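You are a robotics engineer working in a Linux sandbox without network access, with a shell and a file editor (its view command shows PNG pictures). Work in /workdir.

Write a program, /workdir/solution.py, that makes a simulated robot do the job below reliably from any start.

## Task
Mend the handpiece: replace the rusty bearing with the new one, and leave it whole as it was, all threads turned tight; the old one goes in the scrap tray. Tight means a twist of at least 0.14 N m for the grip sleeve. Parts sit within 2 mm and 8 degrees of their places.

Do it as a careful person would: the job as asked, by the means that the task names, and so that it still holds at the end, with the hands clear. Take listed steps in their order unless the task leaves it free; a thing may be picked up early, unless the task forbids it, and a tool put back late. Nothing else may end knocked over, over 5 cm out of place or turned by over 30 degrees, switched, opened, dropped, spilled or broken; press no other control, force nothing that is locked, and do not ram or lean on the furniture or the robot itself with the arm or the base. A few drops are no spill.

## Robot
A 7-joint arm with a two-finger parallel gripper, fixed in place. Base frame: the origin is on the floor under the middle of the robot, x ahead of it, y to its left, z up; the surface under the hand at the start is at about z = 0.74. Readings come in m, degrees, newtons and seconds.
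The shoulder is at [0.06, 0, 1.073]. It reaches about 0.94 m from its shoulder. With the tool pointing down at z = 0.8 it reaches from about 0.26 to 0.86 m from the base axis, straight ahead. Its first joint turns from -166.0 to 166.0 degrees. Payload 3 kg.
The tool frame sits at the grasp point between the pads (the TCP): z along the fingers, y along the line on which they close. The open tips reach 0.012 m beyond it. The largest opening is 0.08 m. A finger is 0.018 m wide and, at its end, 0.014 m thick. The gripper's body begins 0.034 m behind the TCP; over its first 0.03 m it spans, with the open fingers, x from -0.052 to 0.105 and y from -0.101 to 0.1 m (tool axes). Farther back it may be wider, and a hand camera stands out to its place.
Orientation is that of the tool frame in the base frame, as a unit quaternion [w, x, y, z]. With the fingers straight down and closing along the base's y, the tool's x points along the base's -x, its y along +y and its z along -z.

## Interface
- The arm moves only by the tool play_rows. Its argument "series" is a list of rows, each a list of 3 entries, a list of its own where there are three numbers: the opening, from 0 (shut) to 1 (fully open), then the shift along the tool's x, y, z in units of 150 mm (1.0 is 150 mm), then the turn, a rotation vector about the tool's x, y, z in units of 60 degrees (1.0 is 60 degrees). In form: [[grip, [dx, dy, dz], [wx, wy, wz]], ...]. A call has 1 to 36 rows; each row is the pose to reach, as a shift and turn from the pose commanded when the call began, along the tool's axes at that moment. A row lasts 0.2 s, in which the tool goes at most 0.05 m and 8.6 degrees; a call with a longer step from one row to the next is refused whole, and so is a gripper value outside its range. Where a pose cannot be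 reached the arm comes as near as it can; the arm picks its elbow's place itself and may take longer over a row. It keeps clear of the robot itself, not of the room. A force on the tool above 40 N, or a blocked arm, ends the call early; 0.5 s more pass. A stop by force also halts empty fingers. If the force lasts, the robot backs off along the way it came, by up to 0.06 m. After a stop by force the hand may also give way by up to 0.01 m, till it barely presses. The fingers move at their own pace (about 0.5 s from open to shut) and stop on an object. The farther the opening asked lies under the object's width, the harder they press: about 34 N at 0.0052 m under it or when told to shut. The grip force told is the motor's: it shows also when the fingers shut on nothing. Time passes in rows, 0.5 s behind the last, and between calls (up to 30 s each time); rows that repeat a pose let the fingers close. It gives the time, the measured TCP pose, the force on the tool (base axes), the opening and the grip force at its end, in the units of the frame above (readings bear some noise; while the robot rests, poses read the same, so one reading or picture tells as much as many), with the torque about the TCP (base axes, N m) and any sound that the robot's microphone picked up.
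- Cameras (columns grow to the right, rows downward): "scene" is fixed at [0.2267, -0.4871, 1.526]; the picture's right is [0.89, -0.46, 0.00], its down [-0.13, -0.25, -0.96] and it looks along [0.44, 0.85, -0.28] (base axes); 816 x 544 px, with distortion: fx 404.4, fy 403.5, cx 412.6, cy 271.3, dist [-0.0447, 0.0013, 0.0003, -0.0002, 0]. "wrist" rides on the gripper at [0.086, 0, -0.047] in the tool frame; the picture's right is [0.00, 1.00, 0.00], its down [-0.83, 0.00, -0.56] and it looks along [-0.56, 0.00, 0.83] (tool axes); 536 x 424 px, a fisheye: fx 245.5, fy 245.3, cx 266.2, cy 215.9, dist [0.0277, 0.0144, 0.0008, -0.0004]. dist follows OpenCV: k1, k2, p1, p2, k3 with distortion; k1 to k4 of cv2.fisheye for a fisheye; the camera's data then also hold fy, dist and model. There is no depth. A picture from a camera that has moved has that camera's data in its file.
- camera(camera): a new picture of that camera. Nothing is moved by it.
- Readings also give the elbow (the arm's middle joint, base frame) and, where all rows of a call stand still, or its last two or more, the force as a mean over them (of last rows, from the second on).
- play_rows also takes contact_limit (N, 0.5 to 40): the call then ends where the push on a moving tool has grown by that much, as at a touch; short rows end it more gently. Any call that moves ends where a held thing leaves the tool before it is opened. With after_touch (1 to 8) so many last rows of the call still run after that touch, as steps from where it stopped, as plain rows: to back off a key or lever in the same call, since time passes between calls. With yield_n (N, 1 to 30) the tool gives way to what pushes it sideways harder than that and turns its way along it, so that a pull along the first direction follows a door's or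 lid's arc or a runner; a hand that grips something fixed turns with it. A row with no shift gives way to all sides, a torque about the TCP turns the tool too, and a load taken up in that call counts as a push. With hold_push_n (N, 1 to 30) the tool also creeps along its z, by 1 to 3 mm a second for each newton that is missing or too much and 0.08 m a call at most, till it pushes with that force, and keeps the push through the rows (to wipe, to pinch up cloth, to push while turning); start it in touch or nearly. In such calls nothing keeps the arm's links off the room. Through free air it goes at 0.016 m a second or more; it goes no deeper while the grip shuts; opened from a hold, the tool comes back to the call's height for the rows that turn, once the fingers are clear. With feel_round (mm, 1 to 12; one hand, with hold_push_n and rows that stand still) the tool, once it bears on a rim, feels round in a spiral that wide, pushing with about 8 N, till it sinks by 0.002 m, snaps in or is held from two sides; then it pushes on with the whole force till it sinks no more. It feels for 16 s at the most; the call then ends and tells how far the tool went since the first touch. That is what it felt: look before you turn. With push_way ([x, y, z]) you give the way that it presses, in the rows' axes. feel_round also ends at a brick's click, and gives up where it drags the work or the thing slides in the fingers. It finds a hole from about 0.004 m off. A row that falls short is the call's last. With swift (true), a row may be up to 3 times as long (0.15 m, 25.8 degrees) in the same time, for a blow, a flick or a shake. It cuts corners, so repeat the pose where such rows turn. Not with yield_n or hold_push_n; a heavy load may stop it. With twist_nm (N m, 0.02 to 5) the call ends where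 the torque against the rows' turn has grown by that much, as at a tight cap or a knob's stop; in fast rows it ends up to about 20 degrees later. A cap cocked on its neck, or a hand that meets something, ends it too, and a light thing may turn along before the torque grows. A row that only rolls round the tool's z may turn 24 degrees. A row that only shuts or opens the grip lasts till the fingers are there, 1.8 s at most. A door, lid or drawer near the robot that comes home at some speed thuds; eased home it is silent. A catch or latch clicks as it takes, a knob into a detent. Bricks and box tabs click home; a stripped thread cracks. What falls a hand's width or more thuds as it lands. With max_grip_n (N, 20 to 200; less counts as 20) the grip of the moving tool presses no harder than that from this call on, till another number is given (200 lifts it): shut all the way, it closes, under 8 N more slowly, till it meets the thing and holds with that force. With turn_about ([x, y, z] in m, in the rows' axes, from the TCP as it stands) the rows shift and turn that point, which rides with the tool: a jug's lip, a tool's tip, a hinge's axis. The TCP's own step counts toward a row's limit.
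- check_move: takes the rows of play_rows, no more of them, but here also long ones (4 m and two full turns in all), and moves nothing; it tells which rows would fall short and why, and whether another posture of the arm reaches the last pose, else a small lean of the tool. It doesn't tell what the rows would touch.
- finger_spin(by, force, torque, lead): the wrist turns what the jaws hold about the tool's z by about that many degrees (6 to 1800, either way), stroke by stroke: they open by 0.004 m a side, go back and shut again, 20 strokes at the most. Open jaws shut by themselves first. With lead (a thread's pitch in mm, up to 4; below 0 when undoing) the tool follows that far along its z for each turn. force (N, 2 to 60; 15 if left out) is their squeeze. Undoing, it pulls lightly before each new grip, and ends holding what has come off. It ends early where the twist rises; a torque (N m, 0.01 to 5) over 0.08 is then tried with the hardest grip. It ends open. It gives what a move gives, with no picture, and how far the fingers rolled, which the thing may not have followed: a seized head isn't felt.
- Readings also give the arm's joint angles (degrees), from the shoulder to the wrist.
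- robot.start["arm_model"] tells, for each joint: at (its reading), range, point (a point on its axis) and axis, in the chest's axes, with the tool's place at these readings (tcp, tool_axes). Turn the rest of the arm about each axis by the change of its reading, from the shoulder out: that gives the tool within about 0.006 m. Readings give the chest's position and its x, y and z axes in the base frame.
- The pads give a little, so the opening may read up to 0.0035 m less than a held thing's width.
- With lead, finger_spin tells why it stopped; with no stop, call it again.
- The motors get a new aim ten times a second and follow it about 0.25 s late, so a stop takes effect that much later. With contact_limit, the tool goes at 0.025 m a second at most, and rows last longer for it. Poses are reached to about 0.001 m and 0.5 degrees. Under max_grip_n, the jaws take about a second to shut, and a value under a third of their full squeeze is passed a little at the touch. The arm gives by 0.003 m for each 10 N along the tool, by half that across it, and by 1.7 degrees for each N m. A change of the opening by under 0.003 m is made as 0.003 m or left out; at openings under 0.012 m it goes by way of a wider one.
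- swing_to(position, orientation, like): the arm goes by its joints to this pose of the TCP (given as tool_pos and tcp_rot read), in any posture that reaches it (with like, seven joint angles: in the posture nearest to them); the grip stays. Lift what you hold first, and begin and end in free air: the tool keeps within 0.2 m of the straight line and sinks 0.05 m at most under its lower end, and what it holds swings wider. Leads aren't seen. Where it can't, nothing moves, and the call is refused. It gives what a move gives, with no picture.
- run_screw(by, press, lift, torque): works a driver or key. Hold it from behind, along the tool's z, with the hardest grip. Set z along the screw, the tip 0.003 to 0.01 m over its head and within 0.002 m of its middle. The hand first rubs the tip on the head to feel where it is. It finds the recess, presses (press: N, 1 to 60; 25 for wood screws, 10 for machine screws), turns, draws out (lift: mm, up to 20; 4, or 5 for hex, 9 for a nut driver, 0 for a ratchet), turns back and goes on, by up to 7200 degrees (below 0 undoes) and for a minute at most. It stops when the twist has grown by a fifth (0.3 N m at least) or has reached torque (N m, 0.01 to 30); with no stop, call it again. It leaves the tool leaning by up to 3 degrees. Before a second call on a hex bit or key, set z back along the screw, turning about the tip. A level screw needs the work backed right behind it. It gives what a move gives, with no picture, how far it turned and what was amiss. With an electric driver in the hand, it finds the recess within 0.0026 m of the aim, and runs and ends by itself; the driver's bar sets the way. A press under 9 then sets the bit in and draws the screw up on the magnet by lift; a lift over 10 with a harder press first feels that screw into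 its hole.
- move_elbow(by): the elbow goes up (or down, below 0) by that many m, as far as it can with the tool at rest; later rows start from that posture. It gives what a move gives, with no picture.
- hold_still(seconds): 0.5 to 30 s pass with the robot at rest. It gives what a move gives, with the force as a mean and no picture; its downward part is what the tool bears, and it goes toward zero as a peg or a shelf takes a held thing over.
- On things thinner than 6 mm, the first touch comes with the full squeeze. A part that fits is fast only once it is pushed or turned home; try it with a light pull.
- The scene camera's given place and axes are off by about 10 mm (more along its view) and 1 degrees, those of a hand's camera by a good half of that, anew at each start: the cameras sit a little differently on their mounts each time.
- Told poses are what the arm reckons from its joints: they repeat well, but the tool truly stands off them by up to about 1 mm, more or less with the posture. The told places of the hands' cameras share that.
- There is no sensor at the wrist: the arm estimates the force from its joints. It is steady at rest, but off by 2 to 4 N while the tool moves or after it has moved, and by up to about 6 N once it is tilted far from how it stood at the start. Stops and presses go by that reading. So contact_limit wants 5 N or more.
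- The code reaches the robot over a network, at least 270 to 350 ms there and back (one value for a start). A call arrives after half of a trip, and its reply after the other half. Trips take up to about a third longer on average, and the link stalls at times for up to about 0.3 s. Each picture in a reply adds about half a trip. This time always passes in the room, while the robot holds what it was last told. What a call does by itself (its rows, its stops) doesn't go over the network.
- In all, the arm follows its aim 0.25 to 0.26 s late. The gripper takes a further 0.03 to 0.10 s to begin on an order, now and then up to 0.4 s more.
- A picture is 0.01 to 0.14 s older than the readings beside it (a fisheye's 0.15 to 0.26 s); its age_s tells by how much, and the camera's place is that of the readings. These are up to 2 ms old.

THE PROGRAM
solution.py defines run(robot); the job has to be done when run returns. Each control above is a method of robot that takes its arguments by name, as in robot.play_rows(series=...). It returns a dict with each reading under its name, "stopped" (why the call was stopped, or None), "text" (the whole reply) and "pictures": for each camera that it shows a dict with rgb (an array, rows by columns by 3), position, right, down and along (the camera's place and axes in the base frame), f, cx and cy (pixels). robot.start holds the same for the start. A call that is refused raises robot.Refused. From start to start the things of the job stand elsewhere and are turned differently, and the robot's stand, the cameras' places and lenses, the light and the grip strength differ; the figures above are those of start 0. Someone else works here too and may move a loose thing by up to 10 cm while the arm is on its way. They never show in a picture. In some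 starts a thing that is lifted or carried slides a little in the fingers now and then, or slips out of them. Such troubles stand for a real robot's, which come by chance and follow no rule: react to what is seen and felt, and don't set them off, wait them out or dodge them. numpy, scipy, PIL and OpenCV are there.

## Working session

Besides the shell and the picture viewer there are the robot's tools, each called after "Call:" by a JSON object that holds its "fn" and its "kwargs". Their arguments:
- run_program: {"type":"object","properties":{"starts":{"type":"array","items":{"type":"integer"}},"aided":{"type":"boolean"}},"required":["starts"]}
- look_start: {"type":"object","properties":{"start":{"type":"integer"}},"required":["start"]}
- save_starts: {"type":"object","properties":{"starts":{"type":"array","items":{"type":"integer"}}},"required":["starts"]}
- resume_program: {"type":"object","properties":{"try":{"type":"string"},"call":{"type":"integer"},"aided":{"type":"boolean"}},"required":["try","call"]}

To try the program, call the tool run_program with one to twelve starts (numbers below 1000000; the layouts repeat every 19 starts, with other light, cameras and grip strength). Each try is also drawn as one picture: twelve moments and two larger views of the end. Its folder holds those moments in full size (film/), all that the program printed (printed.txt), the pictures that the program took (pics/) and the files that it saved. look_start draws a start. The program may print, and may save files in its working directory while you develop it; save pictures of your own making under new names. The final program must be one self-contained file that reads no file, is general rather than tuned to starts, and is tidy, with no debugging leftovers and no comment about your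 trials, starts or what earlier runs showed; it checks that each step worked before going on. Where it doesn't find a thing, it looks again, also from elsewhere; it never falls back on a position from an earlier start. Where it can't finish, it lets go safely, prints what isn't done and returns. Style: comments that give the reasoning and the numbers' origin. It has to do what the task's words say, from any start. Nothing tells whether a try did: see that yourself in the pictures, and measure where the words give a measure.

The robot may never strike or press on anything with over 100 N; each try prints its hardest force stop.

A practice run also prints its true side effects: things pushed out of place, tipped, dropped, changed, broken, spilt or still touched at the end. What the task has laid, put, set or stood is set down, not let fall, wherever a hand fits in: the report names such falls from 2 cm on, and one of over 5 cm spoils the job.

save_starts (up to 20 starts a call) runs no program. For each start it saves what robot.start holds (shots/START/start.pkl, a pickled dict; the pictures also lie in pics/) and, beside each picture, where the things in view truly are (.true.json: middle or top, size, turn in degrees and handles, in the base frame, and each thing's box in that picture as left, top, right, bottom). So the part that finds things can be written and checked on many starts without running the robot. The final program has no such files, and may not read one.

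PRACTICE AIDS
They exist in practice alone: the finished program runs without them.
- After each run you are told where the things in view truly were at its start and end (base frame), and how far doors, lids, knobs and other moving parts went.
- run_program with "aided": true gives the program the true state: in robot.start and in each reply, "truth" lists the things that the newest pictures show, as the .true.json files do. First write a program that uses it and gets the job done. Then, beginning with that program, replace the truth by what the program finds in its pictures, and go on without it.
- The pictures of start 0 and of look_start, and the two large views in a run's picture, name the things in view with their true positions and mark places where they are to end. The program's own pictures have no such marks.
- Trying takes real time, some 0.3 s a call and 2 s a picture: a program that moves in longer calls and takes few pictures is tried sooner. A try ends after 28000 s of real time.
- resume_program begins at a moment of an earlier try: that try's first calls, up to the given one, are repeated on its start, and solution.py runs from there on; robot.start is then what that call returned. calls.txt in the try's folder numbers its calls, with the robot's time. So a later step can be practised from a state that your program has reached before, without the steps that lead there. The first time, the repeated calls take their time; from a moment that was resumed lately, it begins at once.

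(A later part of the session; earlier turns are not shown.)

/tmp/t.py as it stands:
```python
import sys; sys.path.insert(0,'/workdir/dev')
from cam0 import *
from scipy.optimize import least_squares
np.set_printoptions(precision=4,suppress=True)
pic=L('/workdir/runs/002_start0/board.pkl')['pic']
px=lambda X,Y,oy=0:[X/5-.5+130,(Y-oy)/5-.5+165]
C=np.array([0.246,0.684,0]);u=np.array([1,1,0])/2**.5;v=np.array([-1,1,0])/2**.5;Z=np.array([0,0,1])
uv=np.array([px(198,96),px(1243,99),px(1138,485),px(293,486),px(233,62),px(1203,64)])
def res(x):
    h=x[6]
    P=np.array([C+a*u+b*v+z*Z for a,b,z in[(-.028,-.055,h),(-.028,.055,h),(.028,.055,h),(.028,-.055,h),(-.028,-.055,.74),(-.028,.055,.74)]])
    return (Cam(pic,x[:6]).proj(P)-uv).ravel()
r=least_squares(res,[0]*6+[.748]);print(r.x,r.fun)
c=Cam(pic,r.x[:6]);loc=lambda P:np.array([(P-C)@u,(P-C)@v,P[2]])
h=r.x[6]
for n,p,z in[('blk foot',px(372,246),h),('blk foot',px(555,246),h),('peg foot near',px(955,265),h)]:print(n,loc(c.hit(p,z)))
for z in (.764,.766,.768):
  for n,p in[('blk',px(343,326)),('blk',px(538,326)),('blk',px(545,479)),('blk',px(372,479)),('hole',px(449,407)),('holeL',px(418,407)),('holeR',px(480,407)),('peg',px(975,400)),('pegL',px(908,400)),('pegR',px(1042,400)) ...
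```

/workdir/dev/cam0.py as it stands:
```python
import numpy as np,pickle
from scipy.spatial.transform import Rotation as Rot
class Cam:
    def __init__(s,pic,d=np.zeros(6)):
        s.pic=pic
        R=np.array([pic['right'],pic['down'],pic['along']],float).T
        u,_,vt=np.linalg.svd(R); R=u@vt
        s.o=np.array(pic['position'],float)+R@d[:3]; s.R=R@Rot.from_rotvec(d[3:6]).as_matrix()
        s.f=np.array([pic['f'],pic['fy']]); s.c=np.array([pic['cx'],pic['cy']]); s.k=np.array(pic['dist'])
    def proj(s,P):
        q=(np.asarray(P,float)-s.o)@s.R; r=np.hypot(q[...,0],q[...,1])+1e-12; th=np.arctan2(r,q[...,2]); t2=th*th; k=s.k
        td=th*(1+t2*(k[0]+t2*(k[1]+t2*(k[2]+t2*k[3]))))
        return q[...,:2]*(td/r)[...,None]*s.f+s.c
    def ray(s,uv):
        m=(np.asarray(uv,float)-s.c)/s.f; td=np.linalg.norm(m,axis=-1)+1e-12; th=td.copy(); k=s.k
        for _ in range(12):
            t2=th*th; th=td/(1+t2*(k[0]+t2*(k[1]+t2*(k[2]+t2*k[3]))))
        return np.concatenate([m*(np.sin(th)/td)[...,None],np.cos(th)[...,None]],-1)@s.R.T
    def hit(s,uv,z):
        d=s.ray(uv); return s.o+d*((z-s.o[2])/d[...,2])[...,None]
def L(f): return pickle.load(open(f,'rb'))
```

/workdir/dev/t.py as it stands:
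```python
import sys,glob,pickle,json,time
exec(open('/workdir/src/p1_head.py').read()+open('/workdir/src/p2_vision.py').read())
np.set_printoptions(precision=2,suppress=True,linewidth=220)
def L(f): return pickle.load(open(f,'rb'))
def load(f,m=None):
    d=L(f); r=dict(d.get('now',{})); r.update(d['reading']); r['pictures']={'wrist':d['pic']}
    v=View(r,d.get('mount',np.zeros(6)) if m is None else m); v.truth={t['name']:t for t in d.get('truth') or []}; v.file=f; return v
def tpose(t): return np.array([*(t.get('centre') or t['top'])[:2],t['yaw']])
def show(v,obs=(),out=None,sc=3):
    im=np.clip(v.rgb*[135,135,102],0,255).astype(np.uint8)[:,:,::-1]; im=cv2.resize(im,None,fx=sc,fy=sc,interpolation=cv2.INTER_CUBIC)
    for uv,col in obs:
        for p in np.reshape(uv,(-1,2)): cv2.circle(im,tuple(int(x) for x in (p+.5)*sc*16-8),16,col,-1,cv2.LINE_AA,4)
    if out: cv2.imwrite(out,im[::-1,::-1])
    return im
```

```bash
cd /workdir && cut -c1-210 runs/014_start7/log.txt | head -220
```

```text
   3.6 survey play [0.5782, -0.0013, 1.0398] y0 l0 F [-2.6, -0.4, -1.2] T -0.13 w 0.08 0.1 J3 -5   
   pic 000_survey-calibrate 
     > identify ['board'] None
     > identify ['holder'] None
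   9.5 survey/calibrate play [0.6043, -0.0014, 0.9701] y62 l0 F [-1.0, 0.1, -0.6] T -0.25 w 0.08 0.1 J3 -4   
   pic 001_survey-calibrate 
  13.9 survey/calibrate play [0.6047, -0.0018, 0.9699] y-49 l0 F [-0.8, -0.4, 0.0] T 0.12 w 0.08 0.2 J3 -10   
   pic 002_survey-calibrate 
  16.7 survey/calibrate play [0.5872, -0.1145, 0.9597] y-4 l0 F [-1.3, 0.6, -0.8] T -0.16 w 0.08 0.0 J3 -12   
   pic 003_survey-calibrate 
  19.5 survey/calibrate play [0.5631, 0.0955, 0.9601] y21 l0 F [-0.4, 0.7, -0.7] T -0.1 w 0.08 0.1 J3 -0   
   pic 004_survey-calibrate 
  21.8 survey/calibrate play [0.6049, -0.0014, 0.9445] y6 l0 F [-1.2, 0.6, -0.3] T -0.19 w 0.08 0.1 J3 -6   
   pic 005_survey-calibrate 
     > find_card [] [ 0.7639 -0.0866  4.0929]
     > identify ['board'] [ 0.607   0.1603 90.0323]
     > identify ['holder'] [  0.5206  -0.0585 117.7617]
     > identify ['tray'] [ 0.6342 -0.1704 93.2106]
     > shared_lean ['polisher'] 0
     > stance polisher [ 0.6074 -0.      0.9052] [0.   0.09 0.  ]
  29.0 take_off/over_home/travel play [0.6076, -0.0001, 0.9403] y0 l0 F [-0.7, 0.3, 0.0] T -0.14 w 0.0343 0.0 J3 -6   
   pic 006_bring-take-take_off 
     > sag [] 0.00019999999999990165
  30.8 bring/take/take_off play [0.6077, 0.0002, 0.9202] y0 l0 F [-1.6, 1.5, 0.2] T -0.23 w 0.0343 0.0 J3 -6   
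  32.6 take/take_off/close_on play [0.6079, 0.0001, 0.9054] y0 l0 F [0.8, -0.6, 0.3] T -0.1 w 0.0343 0.2 J3 -6 8  
  34.1 take_off/close_on/grip play [0.6079, 0.0, 0.9056] y-0 l0 F [0.3, -0.5, 0.5] T -0.09 w 0.0183 36.9 J3 -6   
  36.1 bring/take/take_off play [0.6076, -0.0007, 0.9245] y-0 l0 F [-0.2, -0.7, -1.3] T -0.16 w 0.0183 37.3 J3 -6   ['heard: pop']
     > stance polisher [0.607  0.1323 0.7812] [  0.4  -39.91   0.  ]
  37.4 park/approach/travel play [0.607, 0.0004, 0.9403] y-0 l0 F [-0.1, -0.4, -1.0] T -0.14 w 0.0183 37.3 J3 -6   
  39.6 park/approach/travel play [0.6071, 0.1321, 0.9401] y-40 l0 F [-1.3, -0.4, -0.6] T -0.21 w 0.0183 37.0 J3 -4   
   pic 007_bring-park-approach 
     > track ['board'] True
     > track ['holder'] True
     > track ['tray'] True
  42.0 bring/park/approach play [0.6067, 0.1319, 0.826] y-40 l0 F [-0.1, -1.3, -1.0] T -0.01 w 0.0183 37.5 J3 -5   
   pic 008_bring-park-approach 
     > track ['board'] True
     > sag [] 0.0011999999999998956
     > shank_tip [] [-0.0043  0.0026 -0.    ]
     > sag [] 0.0011999999999998956
  44.1 bring/park/insert play [0.6119, 0.1286, 0.8022] y-40 l0 F [-2.2, 0.3, -0.3] T 0.13 w 0.0183 37.3 J3 -5   
  45.9 bring/park/insert play [0.6122, 0.1284, 0.7989] y-40 l0 F [0.2, -0.8, -0.1] T 0.06 w 0.0183 37.3 J3 -5 6 stopped in row 4: the force on the tool changed by as much as was aske 
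  47.1 bring/park/insert play [0.6121, 0.1285, 0.8021] y-40 l0 F [0.4, 0.6, -0.8] T -0.05 w 0.0183 37.6 J3 -5   
  48.3 bring/park/insert play [0.6131, 0.1279, 0.8019] y-40 l0 F [-1.0, 1.4, -1.6] T -0.08 w 0.0183 37.0 J3 -5   
  49.9 bring/park/insert play [0.6131, 0.1279, 0.7988] y-40 l0 F [-2.0, 0.2, 0.9] T 0.1 w 0.0183 36.7 J3 -5 6 stopped in row 4: the force on the tool changed by as much as was aske 
  51.1 bring/park/insert play [0.6131, 0.1279, 0.8018] y-40 l0 F [-1.1, 2.2, -1.5] T 0.04 w 0.0183 36.7 J3 -5   
  52.4 bring/park/insert play [0.6116, 0.1288, 0.8019] y-40 l0 F [-0.7, -0.1, -0.6] T 0.05 w 0.0183 36.7 J3 -5   
  54.1 bring/park/insert play [0.6118, 0.1288, 0.7987] y-40 l0 F [0.6, -2.0, 0.9] T 0.15 w 0.0183 36.9 J3 -5 6 stopped in row 4: the force on the tool changed by as much as was aske 
  55.4 bring/park/insert play [0.6114, 0.1292, 0.8023] y-40 l0 F [-0.1, -0.4, -0.4] T 0.02 w 0.0183 36.8 J3 -5   
  56.6 bring/park/insert play [0.6128, 0.1296, 0.8028] y-40 l0 F [-0.5, -1.4, -0.4] T 0.03 w 0.0183 37.1 J3 -5   
  58.4 bring/park/insert play [0.613, 0.1291, 0.7987] y-40 l0 F [-1.1, -0.1, 0.8] T 0.15 w 0.0183 36.9 J3 -5 6 stopped in row 5: the force on the tool changed by as much as was aske 
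  59.6 bring/park/insert play [0.613, 0.1294, 0.802] y-40 l0 F [-0.9, 0.0, -1.1] T 0.09 w 0.0183 36.9 J3 -5   
  60.8 bring/park/insert play [0.6115, 0.1277, 0.8018] y-40 l0 F [0.2, 1.1, -0.6] T 0.12 w 0.0183 36.8 J3 -5   
  62.6 bring/park/insert play [0.6119, 0.1278, 0.7987] y-40 l0 F [0.6, -0.3, 1.3] T 0.01 w 0.0183 37.0 J3 -5 6 stopped in row 4: the force on the tool changed by as much as was aske 
  63.8 bring/park/insert play [0.6114, 0.1277, 0.8018] y-40 l0 F [0.2, 0.2, -0.9] T -0.04 w 0.0183 36.9 J3 -5   
  65.0 bring/park/insert play [0.614, 0.1282, 0.802] y-40 l0 F [-0.2, 0.4, 0.0] T 0.03 w 0.0183 36.9 J3 -5   
  66.8 bring/park/insert play [0.6137, 0.1281, 0.7984] y-40 l0 F [-0.2, 0.0, 1.3] T 0.05 w 0.0183 36.2 J3 -5 6 stopped in row 4: the force on the tool changed by as much as was aske 
  68.0 bring/park/insert play [0.6137, 0.1281, 0.8019] y-40 l0 F [0.3, -0.2, 0.1] T -0.07 w 0.0183 36.7 J3 -5   
  69.2 bring/park/insert play [0.6102, 0.1286, 0.8026] y-40 l0 F [0.4, 0.6, -0.5] T 0.03 w 0.0183 37.4 J3 -5   
  71.0 bring/park/insert play [0.6107, 0.1287, 0.7983] y-40 l0 F [-1.8, 0.0, 1.1] T 0.1 w 0.0183 37.3 J3 -5 6 stopped in row 5: the force on the tool changed by as much as was aske 
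  72.3 bring/park/insert play [0.6105, 0.1286, 0.8026] y-40 l0 F [-1.1, -0.4, -2.0] T 0.11 w 0.0183 36.9 J3 -5   
  73.5 bring/park/insert play [0.6129, 0.1268, 0.8025] y-40 l0 F [-0.8, -0.9, -0.8] T 0.05 w 0.0183 36.9 J3 -5   
  75.6 bring/park/insert play [0.6131, 0.1269, 0.7983] y-40 l0 F [-0.7, -0.5, -0.6] T 0.05 w 0.0183 37.1 J3 -5 6 stopped in row 6: the force on the tool changed by as much as was aske 
  76.8 bring/park/insert play [0.613, 0.1268, 0.8025] y-40 l0 F [-0.9, 0.1, -1.2] T -0.03 w 0.0183 36.9 J3 -5   
  78.0 bring/park/insert play [0.6119, 0.1302, 0.8024] y-40 l0 F [-0.5, -0.3, -0.8] T -0.12 w 0.0183 37.1 J3 -5   
  79.8 bring/park/insert play [0.6118, 0.1305, 0.7985] y-40 l0 F [-0.8, 0.0, 0.1] T -0.05 w 0.0183 36.6 J3 -5 6 stopped in row 5: the force on the tool changed by as much as was aske 
  81.0 bring/park/insert play [0.6115, 0.1307, 0.8018] y-40 l0 F [-0.6, -0.3, -1.4] T -0.08 w 0.0183 37.0 J3 -5   
  82.3 bring/park/insert play [0.6135, 0.1302, 0.8019] y-40 l0 F [-1.1, -0.4, -0.8] T -0.02 w 0.0183 37.2 J3 -5   
  84.0 bring/park/insert play [0.6134, 0.1303, 0.7983] y-40 l0 F [-0.8, -0.6, 1.1] T 0.02 w 0.0183 36.8 J3 -5 6 stopped in row 4: the force on the tool changed by as much as was aske 
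  85.2 bring/park/insert play [0.6132, 0.1303, 0.8023] y-40 l0 F [0.2, -1.2, -0.8] T -0.04 w 0.0183 36.7 J3 -5   
  86.5 bring/park/insert play [0.6108, 0.1272, 0.8022] y-40 l0 F [-0.2, 0.9, -0.3] T -0.09 w 0.0183 36.5 J3 -5   
  88.2 bring/park/insert play [0.6112, 0.1272, 0.7981] y-40 l0 F [0.5, -0.2, -0.2] T -0.15 w 0.0183 37.3 J3 -5 6 stopped in row 4: the force on the tool changed by as much as was aske 
  89.4 bring/park/insert play [0.6109, 0.1275, 0.8022] y-40 l0 F [-0.5, 0.0, 0.4] T -0.2 w 0.0183 37.4 J3 -5   
  90.7 bring/park/insert play [0.615, 0.1264, 0.8024] y-40 l0 F [-0.8, -0.7, -0.6] T -0.19 w 0.0183 37.1 J3 -5   
  92.6 bring/park/insert play [0.6147, 0.1263, 0.7981] y-40 l0 F [-1.5, -0.2, 3.0] T -0.09 w 0.0183 36.7 J3 -5 6 stopped in row 5: the force on the tool changed by as much as was aske 
  93.8 bring/park/insert play [0.6146, 0.1265, 0.8028] y-40 l0 F [-0.5, 0.1, -1.6] T -0.01 w 0.0183 36.6 J3 -5   
  95.0 bring/park/insert play [0.6095, 0.1304, 0.8021] y-40 l0 F [0.3, 1.3, 0.2] T 0.05 w 0.0183 36.6 J3 -5   
  96.7 bring/park/insert play [0.6099, 0.1307, 0.7978] y-40 l0 F [-0.9, -0.3, 0.3] T 0.08 w 0.0183 36.7 J3 -5 6 stopped in row 4: the force on the tool changed by as much as was aske 
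  97.9 bring/park/insert play [0.6099, 0.1309, 0.802] y-40 l0 F [-1.5, 0.3, -2.1] T 0.03 w 0.0183 37.2 J3 -5   
  99.2 bring/park/insert play [0.6099, 0.1309, 0.802] y-40 l0 F [-1.4, 0.3, -2.1] T 0.03 w 0.0183 37.6 J3 -5   
     > stance polisher [0.6075 0.1315 0.7812] [  0.4  -39.91   0.  ]
 101.5 park/approach/travel play [0.6094, 0.1306, 0.9397] y-40 l0 F [-0.8, 1.5, -0.8] T -0.2 w 0.0183 36.7 J3 -7   
 102.7 park/approach/travel play [0.6075, 0.1318, 0.9407] y-40 l0 F [0.5, -0.2, -1.4] T -0.26 w 0.0183 37.5 J3 -7   
   pic 009_bring-park-approach 
     > track ['board'] True
     > track ['holder'] True
     > track ['tray'] True
 105.1 bring/park/approach play [0.6076, 0.1317, 0.8262] y-40 l0 F [-0.2, 0.2, 0.3] T -0.09 w 0.0183 36.8 J3 -5   
   pic 010_bring-park-approach 
     > track ['board'] True
     > sag [] 0.0011999999999998956
     > shank_tip [] [-0.0007 -0.0013 -0.    ]
     > sag [] 0.0011999999999998956
 107.2 bring/park/insert play [0.6091, 0.1325, 0.8023] y-40 l0 F [-1.2, -0.8, 0.4] T -0.11 w 0.0183 37.1 J3 -5   
 109.1 bring/park/insert play [0.6091, 0.1323, 0.7957] y-40 l0 F [-2.2, -1.0, 4.4] T -0.09 w 0.0183 37.3 J3 -5 6  
 111.1 bring/park/insert play [0.6082, 0.1314, 0.7822] y-40 l0 F [-0.8, 0.0, 2.8] T 0.03 w 0.0183 36.5 J3 -4 6 stopped in row 5: the force on the tool changed by as much as was aske 
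   pic 011_bring-park 
     > track ['board'] True
 113.0 bring/park/release play [0.6082, 0.1314, 0.7822] y-40 l0 F [-0.9, 0.0, 2.8] T 0.04 w 0.0265 0.0 J3 -4   
 115.1 bring/park play [0.6084, 0.1316, 0.8461] y-40 l0 F [-1.4, 0.2, -0.9] T -0.07 w 0.0343 0.0 J3 -6   
   pic 012_bring-park 
     > track ['board'] True
     > is_seated ['polisher'] True
     > shared_lean ['grip sleeve'] 0
     > stance grip sleeve [ 0.6074 -0.      0.8595] [0.   0.09 0.  ]
 118.2 take_off/over_home/travel play [0.6079, 0.1313, 0.9397] y-40 l0 F [-0.9, -0.5, -0.9] T -0.11 w 0.0343 0.0 J3 -6   
 120.4 take_off/over_home/travel play [0.6065, 0.0003, 0.9402] y-0 l0 F [-0.8, 0.9, -0.2] T 0.13 w 0.0425 0.0 J3 -8   
   pic 013_bring-take-take_off 
 122.6 take/take_off/unscrew play [0.6071, -0.0, 0.8858] y-0 l0 F [-0.3, -0.9, -1.2] T -0.05 w 0.0425 0.1 J3 -7   
 124.8 take/take_off/unscrew play [0.6072, -0.0003, 0.8566] y-0 l0 F [-0.1, -1.2, 0.2] T 0.02 w 0.0425 0.0 J3 -7 8  
 196.4 take_off/unscrew/spin fing [0.6081, -0.0001, 0.8597] y-129 l1 F [0.7, -0.2, -1.0] T 0.01 w 0.041 0.1 J3 45   ['fingers rolled: -951.0']
 214.7 take_off/unscrew/spin fing [0.608, 0.0004, 0.8653] y-130 l1 F [-0.8, -0.3, -1.1] T -0.22 w 0.0257 36.9 J3 46  it has come off its thread and is still held ['fingers rolled: -180.0']
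 215.9 take_off/unscrew/grip play [0.6088, -0.0001, 0.865] y-129 l1 F [-1.3, 0.1, -0.3] T -0.21 w 0.0257 36.9 J3 48   
 218.6 bring/take/take_off play [0.6071, -0.0004, 0.9258] y-130 l1 F [-0.3, -0.5, -0.6] T 0.06 w 0.0257 37.0 J3 68   
     > stance grip sleeve [0.6078 0.1852 0.7815] [  0.47 -39.91   0.52]
 219.9 park/approach/travel play [0.6077, -0.0003, 0.9402] y-130 l1 F [-0.6, -0.1, -1.3] T -0.02 w 0.0257 37.0 J3 72   
 224.4 park/approach/travel play [0.6071, 0.0974, 0.9401] y88 l1 F [-0.8, -0.3, -0.8] T 0.0 w 0.0257 36.7 J3 48   
 228.7 park/approach/travel play [0.6075, 0.1847, 0.9399] y-40 l1 F [-0.2, -0.2, 0.2] T 0.01 w 0.0257 37.1 J3 29   
   pic 014_bring-park-approach 
     > track ['board'] True
     > track ['holder'] True
     > track ['tray'] True
 231.1 bring/park/approach play [0.6068, 0.185, 0.8264] y-40 l1 F [-0.2, 0.2, -0.2] T -0.09 w 0.0257 36.9 J3 24   
   pic 015_bring-park-approach 
     > track ['board'] True
     > sag [] 0.0005999999999998992
 233.2 bring/park/insert play [0.6068, 0.1857, 0.8049] y-40 l1 F [-0.7, 0.2, -0.1] T 0.05 w 0.0257 37.3 J3 22   
 235.7 bring/park/insert play [0.607, 0.1853, 0.7824] y-40 l1 F [-0.5, 1.0, 0.6] T 0.06 w 0.0257 37.1 J3 21 6 stopped in row 8: the force on the tool changed by as much as was aske 
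   pic 016_bring-park 
     > track ['board'] True
 238.1 bring/park/release play [0.607, 0.1853, 0.7824] y-40 l1 F [-0.2, 1.1, 0.0] T 0.07 w 0.0335 0.0 J3 21   
 240.2 bring/park play [0.607, 0.185, 0.8461] y-40 l1 F [-1.1, 1.7, -0.7] T -0.07 w 0.0417 0.0 J3 25   
   pic 017_bring-park 
     > track ['board'] True
     > is_seated ['grip sleeve'] True
     > stance rusty bearing [ 0.6074 -0.      0.865 ] [0.   0.09 0.  ]
 242.6 take_off/over_home/travel play [0.607, 0.1856, 0.9402] y-40 l1 F [-0.8, 0.0, -0.4] T -0.07 w 0.0417 0.1 J3 29   
 244.8 take_off/over_home/travel play [0.6089, -0.0005, 0.9401] y0 l0 F [0.1, 1.5, -1.7] T 0.02 w 0.0296 0.1 J3 30   
   pic 018_bring-take-take_off 
     > is_home ['rusty bearing'] True
 247.2 bring/take/take_off play [0.6083, 0.0003, 0.88] y0 l0 F [-1.1, -0.2, -1.4] T -0.12 w 0.0296 0.2 J3 27   
 249.0 take/take_off/close_on play [0.6079, -0.0003, 0.8649] y0 l0 F [-1.0, 1.7, 0.5] T -0.02 w 0.0296 0.0 J3 26 8  
 250.5 take_off/close_on/grip play [0.6079, -0.0003, 0.8649] y0 l0 F [-0.9, 1.8, 0.4] T -0.03 w 0.016 36.6 J3 26   
 252.5 bring/take/take_off play [0.6077, -0.0003, 0.9009] y0 l0 F [0.1, -0.5, -0.7] T 0.06 w 0.016 37.0 J3 28   
     > stance rusty bearing [ 0.6343 -0.1676  0.751 ] [0.95 0.09 0.  ]
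 254.5 park/approach/travel play [0.6081, 0.0, 0.9404] y0 l0 F [-0.8, 0.3, -2.0] T -0.06 w 0.016 36.9 J3 29   
 256.9 park/approach/travel play [0.6357, -0.1676, 0.9399] y0 l0 F [-0.7, 0.4, 1.1] T -0.01 w 0.016 36.7 J3 24   
   pic 019_bring-park-approach 
     > track ['board'] True
     > track ['holder'] True
     > track ['tray'] True
 259.4 bring/park/approach play [0.6354, -0.1701, 0.7957] y0 l0 F [0.1, 0.7, 0.6] T 0.08 w 0.016 37.3 J3 17   
   pic 020_bring-park-approach 
     > track ['tray'] True
 261.4 bring/park play [0.6343, -0.1708, 0.7742] y0 l0 F [0.0, 2.2, 0.1] T -0.06 w 0.016 37.6 J3 16   
 263.4 bring/park play [0.6342, -0.1711, 0.7583] y0 l0 F [-0.3, -0.1, 0.4] T -0.13 w 0.016 37.1 J3 15 6  
   pic 021_bring-park 
     > track ['tray'] True
 265.3 bring/park/release play [0.6342, -0.1711, 0.7583] y0 l0 F [-0.3, -0.1, 0.4] T -0.13 w 0.0238 0.1 J3 15   
 267.2 bring/park play [0.6341, -0.1707, 0.8162] y0 l0 F [-0.2, 0.7, -3.2] T -0.12 w 0.03 0.0 J3 17   
   pic 022_bring-park 
     > track ['tray'] True
     > is_seated ['rusty bearing'] False
 269.0 bring play [0.6341, -0.1707, 0.8161] y0 l0 F [-0.1, 0.7, -3.2] T -0.13 w 0.03 0.0 J3 17   
     > stance rusty bearing [ 0.6074 -0.      0.865 ] [0.   0.09 0.  ]
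 271.1 whereabouts/over_home/travel play [0.6346, -0.1705, 0.9401] y0 l0 F [-1.3, 0.5, 0.0] T -0.08 w 0.03 0.1 J3 23   
 273.1 whereabouts/over_home/travel play [0.607, 0.0007, 0.94] y0 l0 F [-0.7, -1.0, -0.8] T 0.08 w 0.03 0.1 J3 28   
   pic 023_bring-whereabouts 
     > is_home ['rusty bearing'] False
     > stance rusty bearing [ 0.6339 -0.1709  0.751 ] [0.9  0.09 0.  ]
 276.2 whereabouts/approach/travel play [0.6341, -0.1708, 0.9406] y0 l0 F [-0.5, 0.6, -0.1] T 0.04 w 0.03 0.2 J3 24   
   pic 024_bring-whereabouts-approach 
     > track ['board'] True
     > track ['holder'] True
     > track ['tray'] True
 278.8 bring/whereabouts/approach play [0.6349, -0.1713, 0.7959] y0 l0 F [-0.1, 0.1, -0.8] T 0.08 w 0.03 0.1 J3 17   
   pic 025_bring-whereabouts-approach 
     > track ['tray'] True
     > is_seated ['rusty bearing'] False
     > whereabouts ['rusty bearing'] astray
 280.6 bring play [0.6349, -0.1713, 0.7961] y0 l0 F [-0.2, 0.1, -0.7] T 0.09 w 0.03 0.1 J3 17   
     > stance rusty bearing [ 0.6074 -0.      0.865 ] [0.   0.09 0.  ]
 282.9 whereabouts/over_home/travel play [0.6351, -0.1701, 0.9397] y0 l0 F [1.1, 0.3, 0.1] T 0.09 w 0.03 0.0 J3 24   
 284.9 whereabouts/over_home/travel play [0.6062, -0.0003, 0.9397] y0 l0 F [-1.0, -0.3, 0.2] T -0.03 w 0.03 0.1 J3 29   
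   pic 026_bring-whereabouts 
     > is_home ['rusty bearing'] False
     > stance rusty bearing [ 0.6338 -0.1709  0.751 ] [0.89 0.09 0.  ]
 288.2 whereabouts/approach/travel play [0.6344, -0.1711, 0.9397] y0 l0 F [0.2, -0.7, -0.4] T -0.04 w 0.03 0.0 J3 24   
   pic 027_bring-whereabouts-approach 
     > track ['board'] True
     > track ['holder'] True
     > track ['tray'] True
 290.7 bring/whereabouts/approach play [0.6346, -0.1706, 0.7957] y0 l0 F [-0.5, 1.0, -0.7] T -0.04 w 0.03 0.1 J3 17   
   pic 028_bring-whereabouts-approach 
     > track ['tray'] True
     > is_seated ['rusty bearing'] True
     > whereabouts ['rusty bearing'] seat
     > shared_lean ['new bearing'] 0
     > stance new bearing [ 0.5093 -0.0373  0.766 ] [ 0.1  -9.91  0.  ]
 294.4 pick_up/approach/travel play [0.6347, -0.1699, 0.9402] y0 l0 F [0.1, 0.0, -1.3] T -0.11 w 0.03 0.0 J3 24   
 296.4 pick_up/approach/travel play [0.5088, -0.0379, 0.9403] y-10 l0 F [0.1, -0.4, -0.3] T 0.04 w 0.0328 0.1 J3 29   
   pic 029_take-pick_up-approach 
     > track ['board'] True
     > track ['holder'] True
     > track ['tray'] True
 299.0 take/pick_up/approach play [0.5092, -0.0379, 0.8112] y-10 l0 F [1.4, 0.5, -0.5] T 0.01 w 0.0328 0.1 J3 23   
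   pic 030_take-pick_up-approach 
     > track ['holder'] True
     > is_seated ['new bearing'] True
 302.5 take/pick_up/close_on play [0.5094, -0.0388, 0.7663] y-10 l0 F [-0.1, -0.4, 1.1] T -0.01 w 0.0328 0.1 J3 16 8  
 303.9 pick_up/close_on/grip play [0.5094, -0.0388, 0.7663] y-10 l0 F [0.0, -0.4, 1.1] T -0.02 w 0.016 36.2 J3 16   
 305.8 bring/take/pick_up play [0.5096, -0.0388, 0.7782] y-10 l0 F [0.3, -0.6, -1.5] T -0.1 w 0.016 36.6 J3 18   
   pic 031_bring-take-pick_up 
     > track ['holder'] True
 308.4 bring/take/pick_up play [0.5092, -0.0389, 0.8115] y-10 l0 F [0.5, -0.1, -0.8] T -0.05 w 0.016 36.9 J3 23   
     > stance new bearing [ 0.6074 -0.      0.862 ] [0.   0.09 0.  ]
 310.9 fit/over_home/travel play [0.5095, -0.0384, 0.9403] y-10 l0 F [-0.5, -0.4, -0.7] T 0.07 w 0.016 37.3 J3 30   
 312.7 fit/over_home/travel play [0.6078, 0.0004, 0.9395] y0 l0 F [0.4, 0.1, -1.1] T -0.12 w 0.016 37.1 J3 31   
   pic 032_bring-fit 
 315.1 bring/fit/insert play [0.6069, 0.0003, 0.8996] y0 l0 F [-1.0, 0.2, -0.7] T 0.05 w 0.016 36.9 J3 32   
```

View /workdir/runs/014_start7/film.png

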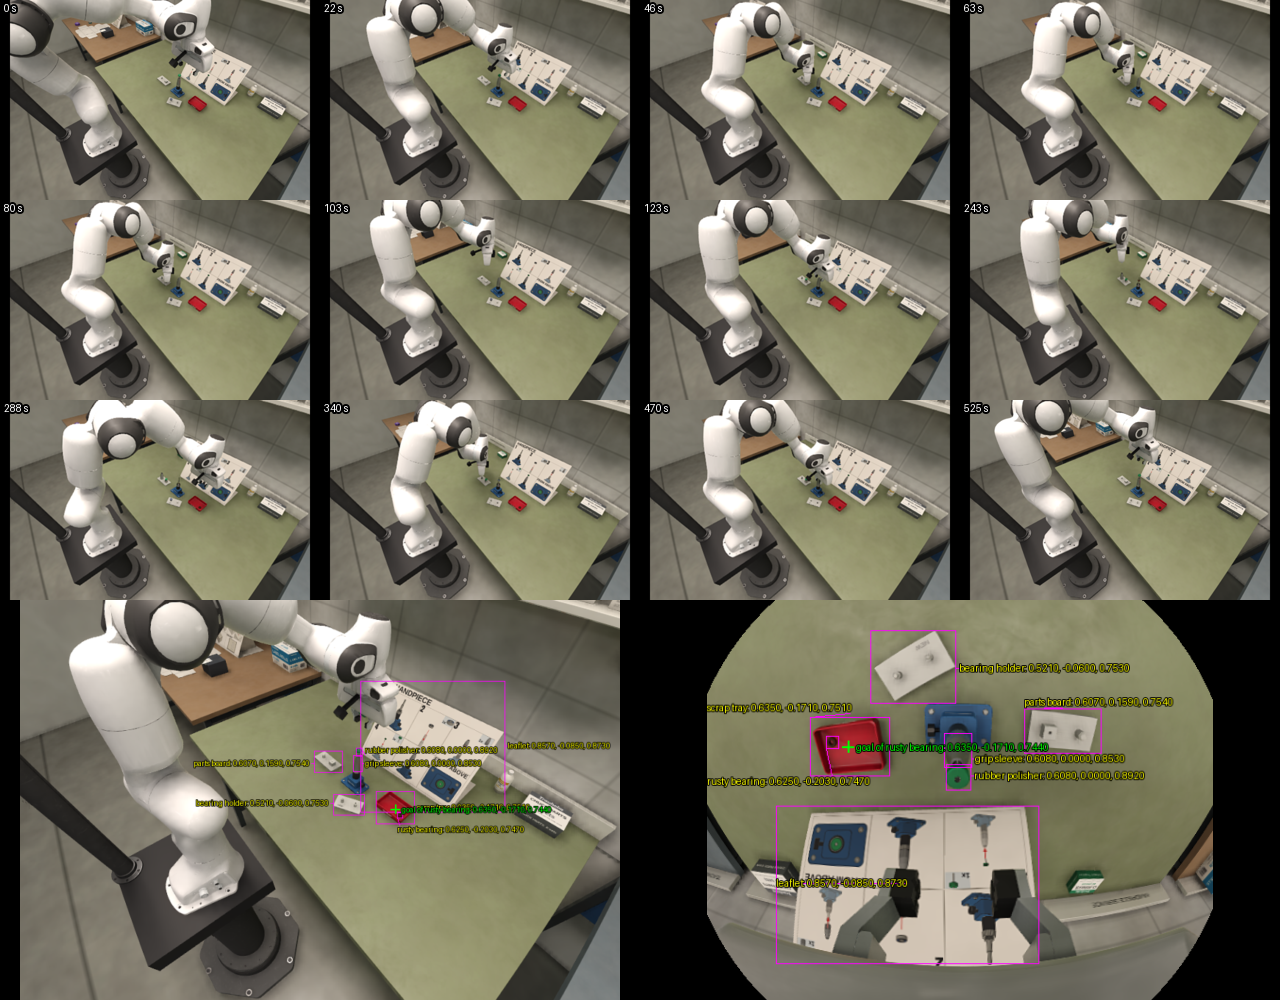

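```bash
cd /workdir && sed -i 's/v=View(r,d.get/v=View(r,r,d.get/' dev/t.py && cut -c1-190 runs/014_start7/log.txt | sed -n '221,400p' | grep -v "track\|stance"; cat dev/mont.py; ls runs/014_start7/pics | head -5
```

```text
 316.9 bring/fit/insert play [0.6073, -0.0, 0.8881] y0 l0 F [-1.5, -0.5, -0.4] T 0.01 w 0.0156 37.4 J3 31 6 stopped in row 5: the force on the tool changed by as much as was aske 
 319.5 bring/fit/insert play [0.6069, 0.0, 0.8623] y0 l0 F [-0.4, 0.5, 1.8] T -0.07 w 0.0152 36.4 J3 29 6 stopped in row 9: the force on the tool changed by as much as was aske 
 321.0 bring/fit/release play [0.6069, 0.0, 0.8622] y0 l0 F [-0.2, 0.6, 1.0] T -0.08 w 0.032 0.0 J3 29   
 322.9 fit/over_home/travel play [0.607, 0.0, 0.9398] y0 l0 F [-0.1, -0.4, -0.8] T -0.03 w 0.032 0.2 J3 33   
 324.2 fit/over_home/travel play [0.6069, -0.0002, 0.9399] y0 l0 F [-0.2, -0.3, -0.8] T -0.04 w 0.032 0.0 J3 33   
   pic 033_bring-fit 
     > is_home ['new bearing'] True
     > shared_lean ['grip sleeve'] 0
 327.8 pick_up/approach/travel play [0.6059, 0.1863, 0.9407] y-39 l0 F [0.2, -0.7, 0.0] T -0.01 w 0.0421 0.0 J3 32   
   pic 034_take-pick_up-approach 
 330.2 take/pick_up/approach play [0.6061, 0.186, 0.8267] y-39 l0 F [-0.3, -0.3, -0.4] T 0.0 w 0.0421 0.0 J3 26   
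   pic 035_take-pick_up-approach 
     > is_seated ['grip sleeve'] True
 333.8 take/pick_up/close_on play [0.6065, 0.186, 0.7822] y-39 l0 F [0.2, 0.9, 0.3] T 0.04 w 0.0421 0.0 J3 22 8  
 335.2 pick_up/close_on/grip play [0.6066, 0.186, 0.7822] y-39 l0 F [0.3, 0.9, 0.3] T 0.04 w 0.0257 36.8 J3 22   
 337.0 bring/take/pick_up play [0.6057, 0.1858, 0.7934] y-39 l0 F [-1.3, -0.1, -1.5] T -0.18 w 0.0257 37.4 J3 23   
   pic 036_bring-take-pick_up 
 339.6 bring/take/pick_up play [0.6059, 0.186, 0.8271] y-39 l0 F [-1.0, 1.0, -1.3] T -0.01 w 0.0257 36.8 J3 27   
 341.7 fit/over_home/travel play [0.6059, 0.1852, 0.9405] y-39 l0 F [0.1, -0.6, -1.5] T -0.12 w 0.0257 37.0 J3 33   
 344.4 fit/over_home/travel play [0.6089, -0.0008, 0.9398] y1 l0 F [-2.1, 0.9, -0.5] T -0.18 w 0.0257 37.1 J3 34   
   pic 037_bring-fit 
     > sag [] -9.71445146547012e-17
 346.3 bring/fit/insert play [0.6073, -0.0003, 0.9216] y1 l0 F [0.0, -0.4, 1.1] T -0.07 w 0.0257 37.1 J3 34   
 350.7 bring/fit/insert play [0.6071, -0.0002, 0.8604] y1 l0 F [-0.7, 1.1, 2.8] T 0.05 w 0.0257 37.2 J3 29 6 stopped in row 18: the force on the tool changed by as much as was ask 
 352.2 bring/fit/release play [0.6071, -0.0003, 0.8604] y1 l0 F [-0.6, 0.9, 2.2] T 0.06 w 0.0417 0.1 J3 29   
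 354.1 fit/over_home/travel play [0.607, -0.0003, 0.9394] y1 l0 F [-1.5, -0.4, -1.3] T 0.07 w 0.0417 0.1 J3 33   
 355.3 fit/over_home/travel play [0.6078, -0.0005, 0.94] y1 l0 F [0.2, 0.4, -2.0] T 0.01 w 0.0417 0.0 J3 33   
   pic 038_bring-fit 
     > is_home ['grip sleeve'] True
 357.2 tighten/over_home/travel play [0.6078, -0.0005, 0.94] y1 l0 F [0.1, 0.4, -1.9] T 0.03 w 0.0417 0.1 J3 33   
 358.8 tighten play [0.6078, 0.0002, 0.8859] y1 l0 F [-1.2, -0.5, 0.4] T 0.03 w 0.0417 0.0 J3 30   
 361.1 tighten play [0.6072, 0.0005, 0.8595] y1 l0 F [-1.1, 0.7, -0.5] T 0.07 w 0.0417 0.1 J3 28 8  
   pic 039_tighten 
     > collar_gap [] 0.0032500000000000003
 423.1 tighten/spin fing [0.6079, -0.0002, 0.8576] y-100 l1 F [0.1, -0.6, -0.9] T 0.09 w 0.0402 0.0 J3 -10   ['fingers rolled: 1000.0']
 446.4 tighten/spin fing [0.6078, 0.0001, 0.857] y54 l1 F [1.2, 1.5, -0.1] T -0.1 w 0.0394 0.1 J3 -4  the twist at the wrist rose to the torque asked for ['fingers rolled: 69.0']
   pic 040_tighten 
     > collar_gap [] 0.0
 448.6 tighten play [0.6076, -0.0001, 0.857] y30 l0 F [-1.0, 0.5, -1.7] T -0.26 w 0.0421 0.0 J3 -8   
 450.0 tighten/grip play [0.6076, -0.0002, 0.8571] y30 l0 F [-0.8, 0.4, -1.8] T -0.27 w 0.0254 37.1 J3 -8   
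 452.0 tighten play [0.6076, 0.0001, 0.8578] y-5 l0 F [0.6, -0.2, -0.9] T -0.27 w 0.0254 36.8 J3 -13   
 455.9 tighten/twist hold [0.6076, 0.0001, 0.8578] y-5 l0 F [0.5, -0.2, -1.1] T -0.28 w 0.0254 37.5 J3 -13   
 459.7 tighten/twist hold [0.6076, 0.0001, 0.8578] y-5 l0 F [0.4, 0.0, -1.1] T -0.3 w 0.0254 37.0 J3 -13   
 461.1 tighten/release play [0.6076, 0.0001, 0.8577] y-5 l0 F [0.5, -0.2, -1.1] T -0.29 w 0.0425 0.0 J3 -13   
 465.0 tighten/twist hold [0.6076, 0.0001, 0.8577] y-5 l0 F [0.6, -0.2, -1.1] T -0.29 w 0.0425 0.1 J3 -13   
 468.8 tighten/twist hold [0.6076, 0.0001, 0.8577] y-5 l0 F [0.5, -0.2, -1.2] T -0.29 w 0.0425 0.1 J3 -13   
 470.3 tighten/grip play [0.6076, 0.0001, 0.8577] y-5 l0 F [0.6, -0.1, -1.1] T -0.3 w 0.0254 37.5 J3 -13   
 472.3 tighten play [0.6078, 0.0001, 0.8583] y-39 l0 F [-0.2, 0.6, 0.9] T 0.24 w 0.0254 36.9 J3 -19   
 476.1 tighten/twist hold [0.6078, 0.0001, 0.8583] y-39 l0 F [0.0, 0.5, 0.8] T 0.21 w 0.025 37.0 J3 -19   
 479.9 tighten/twist hold [0.6078, 0.0001, 0.8582] y-39 l0 F [0.2, 0.5, 0.7] T 0.21 w 0.025 36.8 J3 -19   
 481.4 tighten/release play [0.6077, 0.0001, 0.858] y-40 l0 F [0.2, 0.4, -0.4] T 0.04 w 0.0421 0.1 J3 -19   
 485.2 tighten/twist hold [0.6077, 0.0001, 0.858] y-40 l0 F [0.3, 0.3, -0.5] T 0.04 w 0.0421 0.0 J3 -19   
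 489.0 tighten/twist hold [0.6077, 0.0001, 0.858] y-40 l0 F [0.2, 0.4, -0.5] T 0.04 w 0.0421 0.1 J3 -19   
     > shared_lean ['polisher'] 0
 491.8 pick_up/approach/travel play [0.6069, -0.0005, 0.9396] y-40 l0 F [-0.7, 0.2, -1.9] T 0.03 w 0.0421 0.1 J3 -21   
 493.7 pick_up/approach/travel play [0.6067, 0.1311, 0.9401] y-40 l0 F [-0.1, -0.6, -0.4] T -0.12 w 0.0339 0.1 J3 -15   
   pic 041_take-pick_up-approach 
 496.0 take/pick_up/approach play [0.6071, 0.1317, 0.8257] y-40 l0 F [-0.9, -0.2, -0.7] T 0.0 w 0.0339 0.0 J3 -14   
   pic 042_take-pick_up-approach 
     > is_seated ['polisher'] True
 499.4 take/pick_up/close_on play [0.6077, 0.1316, 0.7809] y-40 l0 F [0.1, 1.1, 1.7] T -0.19 w 0.0339 0.0 J3 -12 8  
 500.8 pick_up/close_on/grip play [0.6077, 0.1317, 0.7811] y-40 l0 F [0.5, 1.7, 1.9] T -0.18 w 0.0183 36.8 J3 -12   
 502.9 bring/take/pick_up play [0.6076, 0.1315, 0.7934] y-40 l0 F [0.4, 0.8, -1.9] T -0.15 w 0.0183 37.4 J3 -12   
   pic 043_bring-take-pick_up 
 505.4 bring/take/pick_up play [0.6069, 0.1322, 0.8263] y-40 l0 F [0.3, 0.0, -1.4] T -0.02 w 0.0183 37.1 J3 -14   
   pic 044_bring-take-pick_up 
     > sag [] 0.0005999999999998992
     > shank_tip [] [-0.0002 -0.0017  0.    ]
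 508.1 fit/over_home/travel play [0.6064, 0.1315, 0.94] y-40 l0 F [0.2, 0.8, -0.4] T -0.22 w 0.0183 36.9 J3 -17   
 510.3 fit/over_home/travel play [0.6079, -0.0, 0.9401] y0 l0 F [0.7, -0.2, 0.6] T -0.07 w 0.0183 37.2 J3 -17   
   pic 045_bring-fit 
     > sag [] 0.0005999999999998992
 512.2 bring/fit/insert play [0.6068, 0.0007, 0.9219] y0 l0 F [-1.0, -0.4, 1.7] T -0.22 w 0.0183 37.1 J3 -17   
 514.3 bring/fit/insert play [0.6075, 0.0009, 0.9152] y0 l0 F [2.6, -1.5, 3.6] T -0.23 w 0.0183 36.8 J3 -17 18  
 515.9 bring/fit/insert play [0.6079, 0.0006, 0.9056] y0 l0 F [-0.2, 1.1, 7.0] T -0.15 w 0.0183 37.0 J3 -16 18  ['heard: snap']
 517.8 bring/fit/release play [0.608, 0.0007, 0.9055] y0 l0 F [-0.1, 0.4, 0.2] T -0.16 w 0.0343 0.1 J3 -16   
 519.3 fit/over_home/travel play [0.6074, -0.0002, 0.9397] y0 l0 F [0.1, -0.4, -1.3] T -0.18 w 0.0343 0.1 J3 -17   
 520.5 fit/over_home/travel play [0.6075, -0.0002, 0.9395] y0 l0 F [0.2, -0.4, -1.4] T -0.18 w 0.0343 0.0 J3 -17   
   pic 046_bring-fit 
     > is_home ['polisher'] True
 522.4 press_polisher/over_home/travel play [0.6075, -0.0002, 0.9395] y0 l0 F [0.2, -0.3, -1.4] T -0.17 w 0.0343 0.0 J3 -17   
   pic 047_press_polisher 
     > sag [] -0.0004000000000000947
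 524.5 withdraw play [0.6074, 0.0003, 1.0199] y0 l0 F [2.3, 0.2, -1.6] T -0.1 w 0.0343 0.1 J3 -17   
mount [ 1.7  2.4 -8.2 -3.  -2.3 -5. ] home [ 6.07351307e-01 -3.66611265e-05  9.29456972e-02] {'board': array([6.06875911e-01, 1.59016852e-01, 2.69261416e+02]), 'holder': array([ 5.20908390e-
import sys,pickle,cv2,numpy as np
def load(f):
    if f.endswith('.pkl'): return pickle.load(open(f,'rb'))['pic']['rgb'][:,:,::-1]
    return cv2.imread(f)
def mont(ims,cols,out,sc=1):
    ims=[cv2.resize(np.ascontiguousarray(i),None,fx=sc,fy=sc,interpolation=cv2.INTER_CUBIC) for i in ims]
    while len(ims)%cols: ims.append(ims[0]*0)
    cv2.imwrite(out,np.vstack([np.hstack(ims[i:i+cols]) for i in range(0,len(ims),cols)]))
if __name__=='__main__':
    out,cols,sc,rot=sys.argv[1],int(sys.argv[2]),float(sys.argv[3]),int(sys.argv[4])
    ims=[load(f) for f in sys.argv[5:]]
    if rot: ims=[i[::-1,::-1] for i in ims]
    mont(ims,cols,out,sc)
000_scene.json
000_scene.png
000_wrist.json
000_wrist.png
002_wrist.json
```

```bash
cd /workdir && cat > /tmp/a.py <<'E'
exec(open('/workdir/dev/t.py').read())
ims=[]
for k in ('000','008','010','020','021','022'):
    v=load(glob.glob(f'runs/014_start7/{k}_*.pkl')[0]); im=show(v,sc=1)[::-1,::-1]
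    ims.append(im)
cv2.imwrite('/tmp/m.png',np.vstack([np.hstack(ims[:3]),np.hstack(ims[3:])]))
E
python3 /tmp/a.py
```

```text
(no output)
```

View /tmp/m.png

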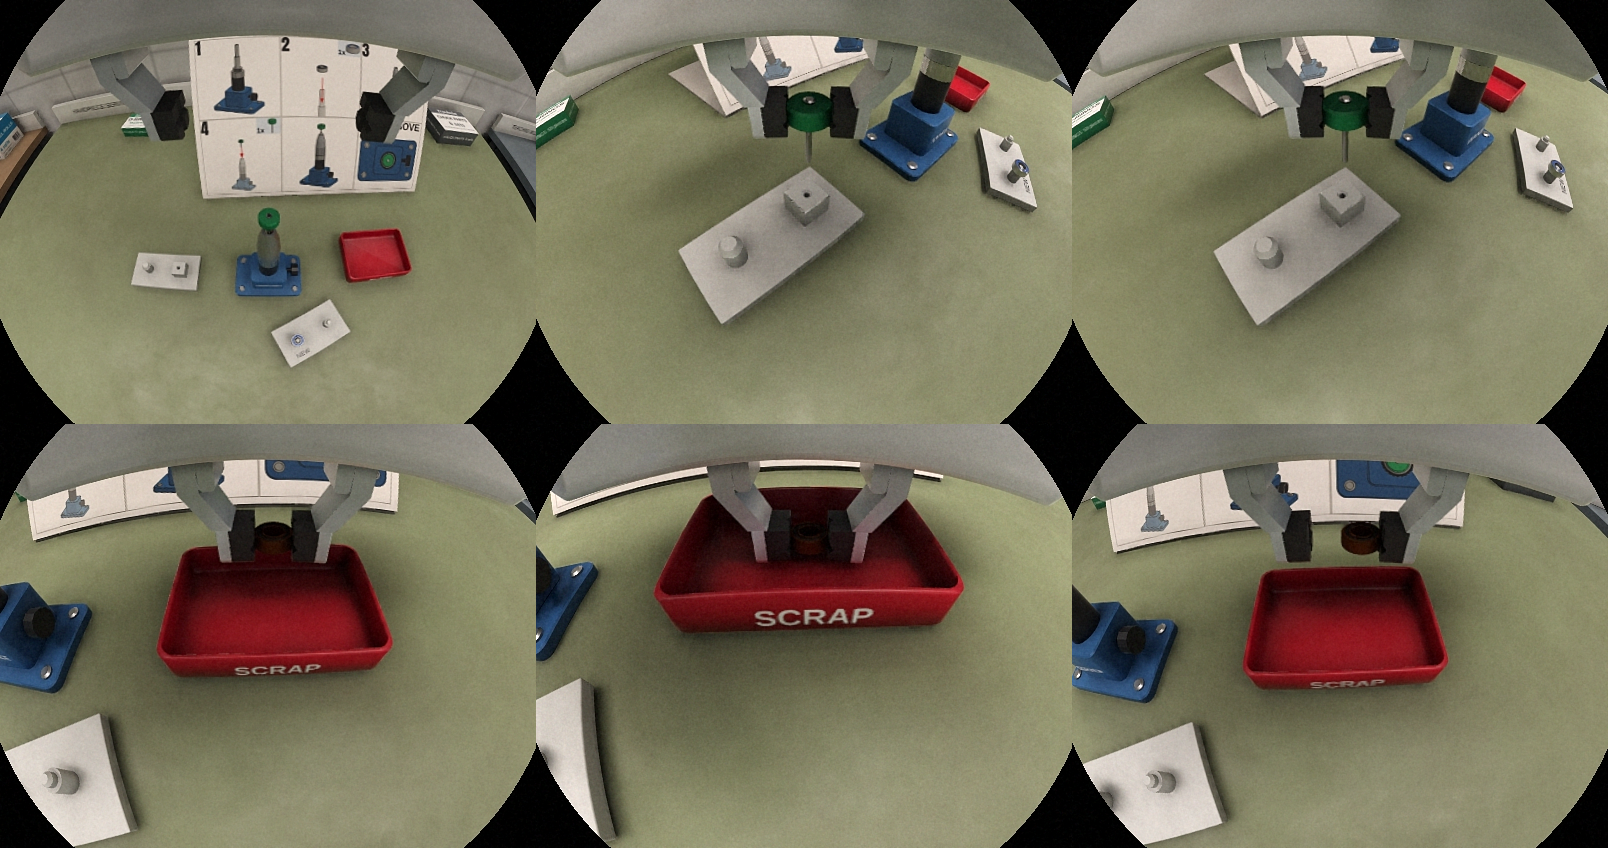

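```bash
cd /workdir && cat > /tmp/a.py <<'E'
exec(open('/workdir/dev/t.py').read())
ims=[]
for k in ('021','022','023','024','025','026','027','028'):
    v=load(glob.glob(f'runs/014_start7/{k}_*.pkl')[0]); im=show(v,sc=2)[::-1,::-1]
    ims.append(im[120:560,330:750])
cv2.imwrite('/tmp/m.png',np.vstack([np.hstack(ims[:4]),np.hstack(ims[4:])]))
E
python3 /tmp/a.py; cat runs/014_start7/printed.txt; ls runs/014_start7 | grep -v pkl
```

```text
polisher: it would not go into its place
rusty bearing: it did not stay on the tray
rusty bearing: it lies astray
gap before 0.0032500000000000003
twist (-0.28, -0.3) -0.29 -0.29
twist (0.21, 0.21) 0.04 0.04
polisher sag -0.0004000000000000947
The handpiece is mended.
calls.txt
film
film.png
log.txt
pics
printed.txt
solution.py
```

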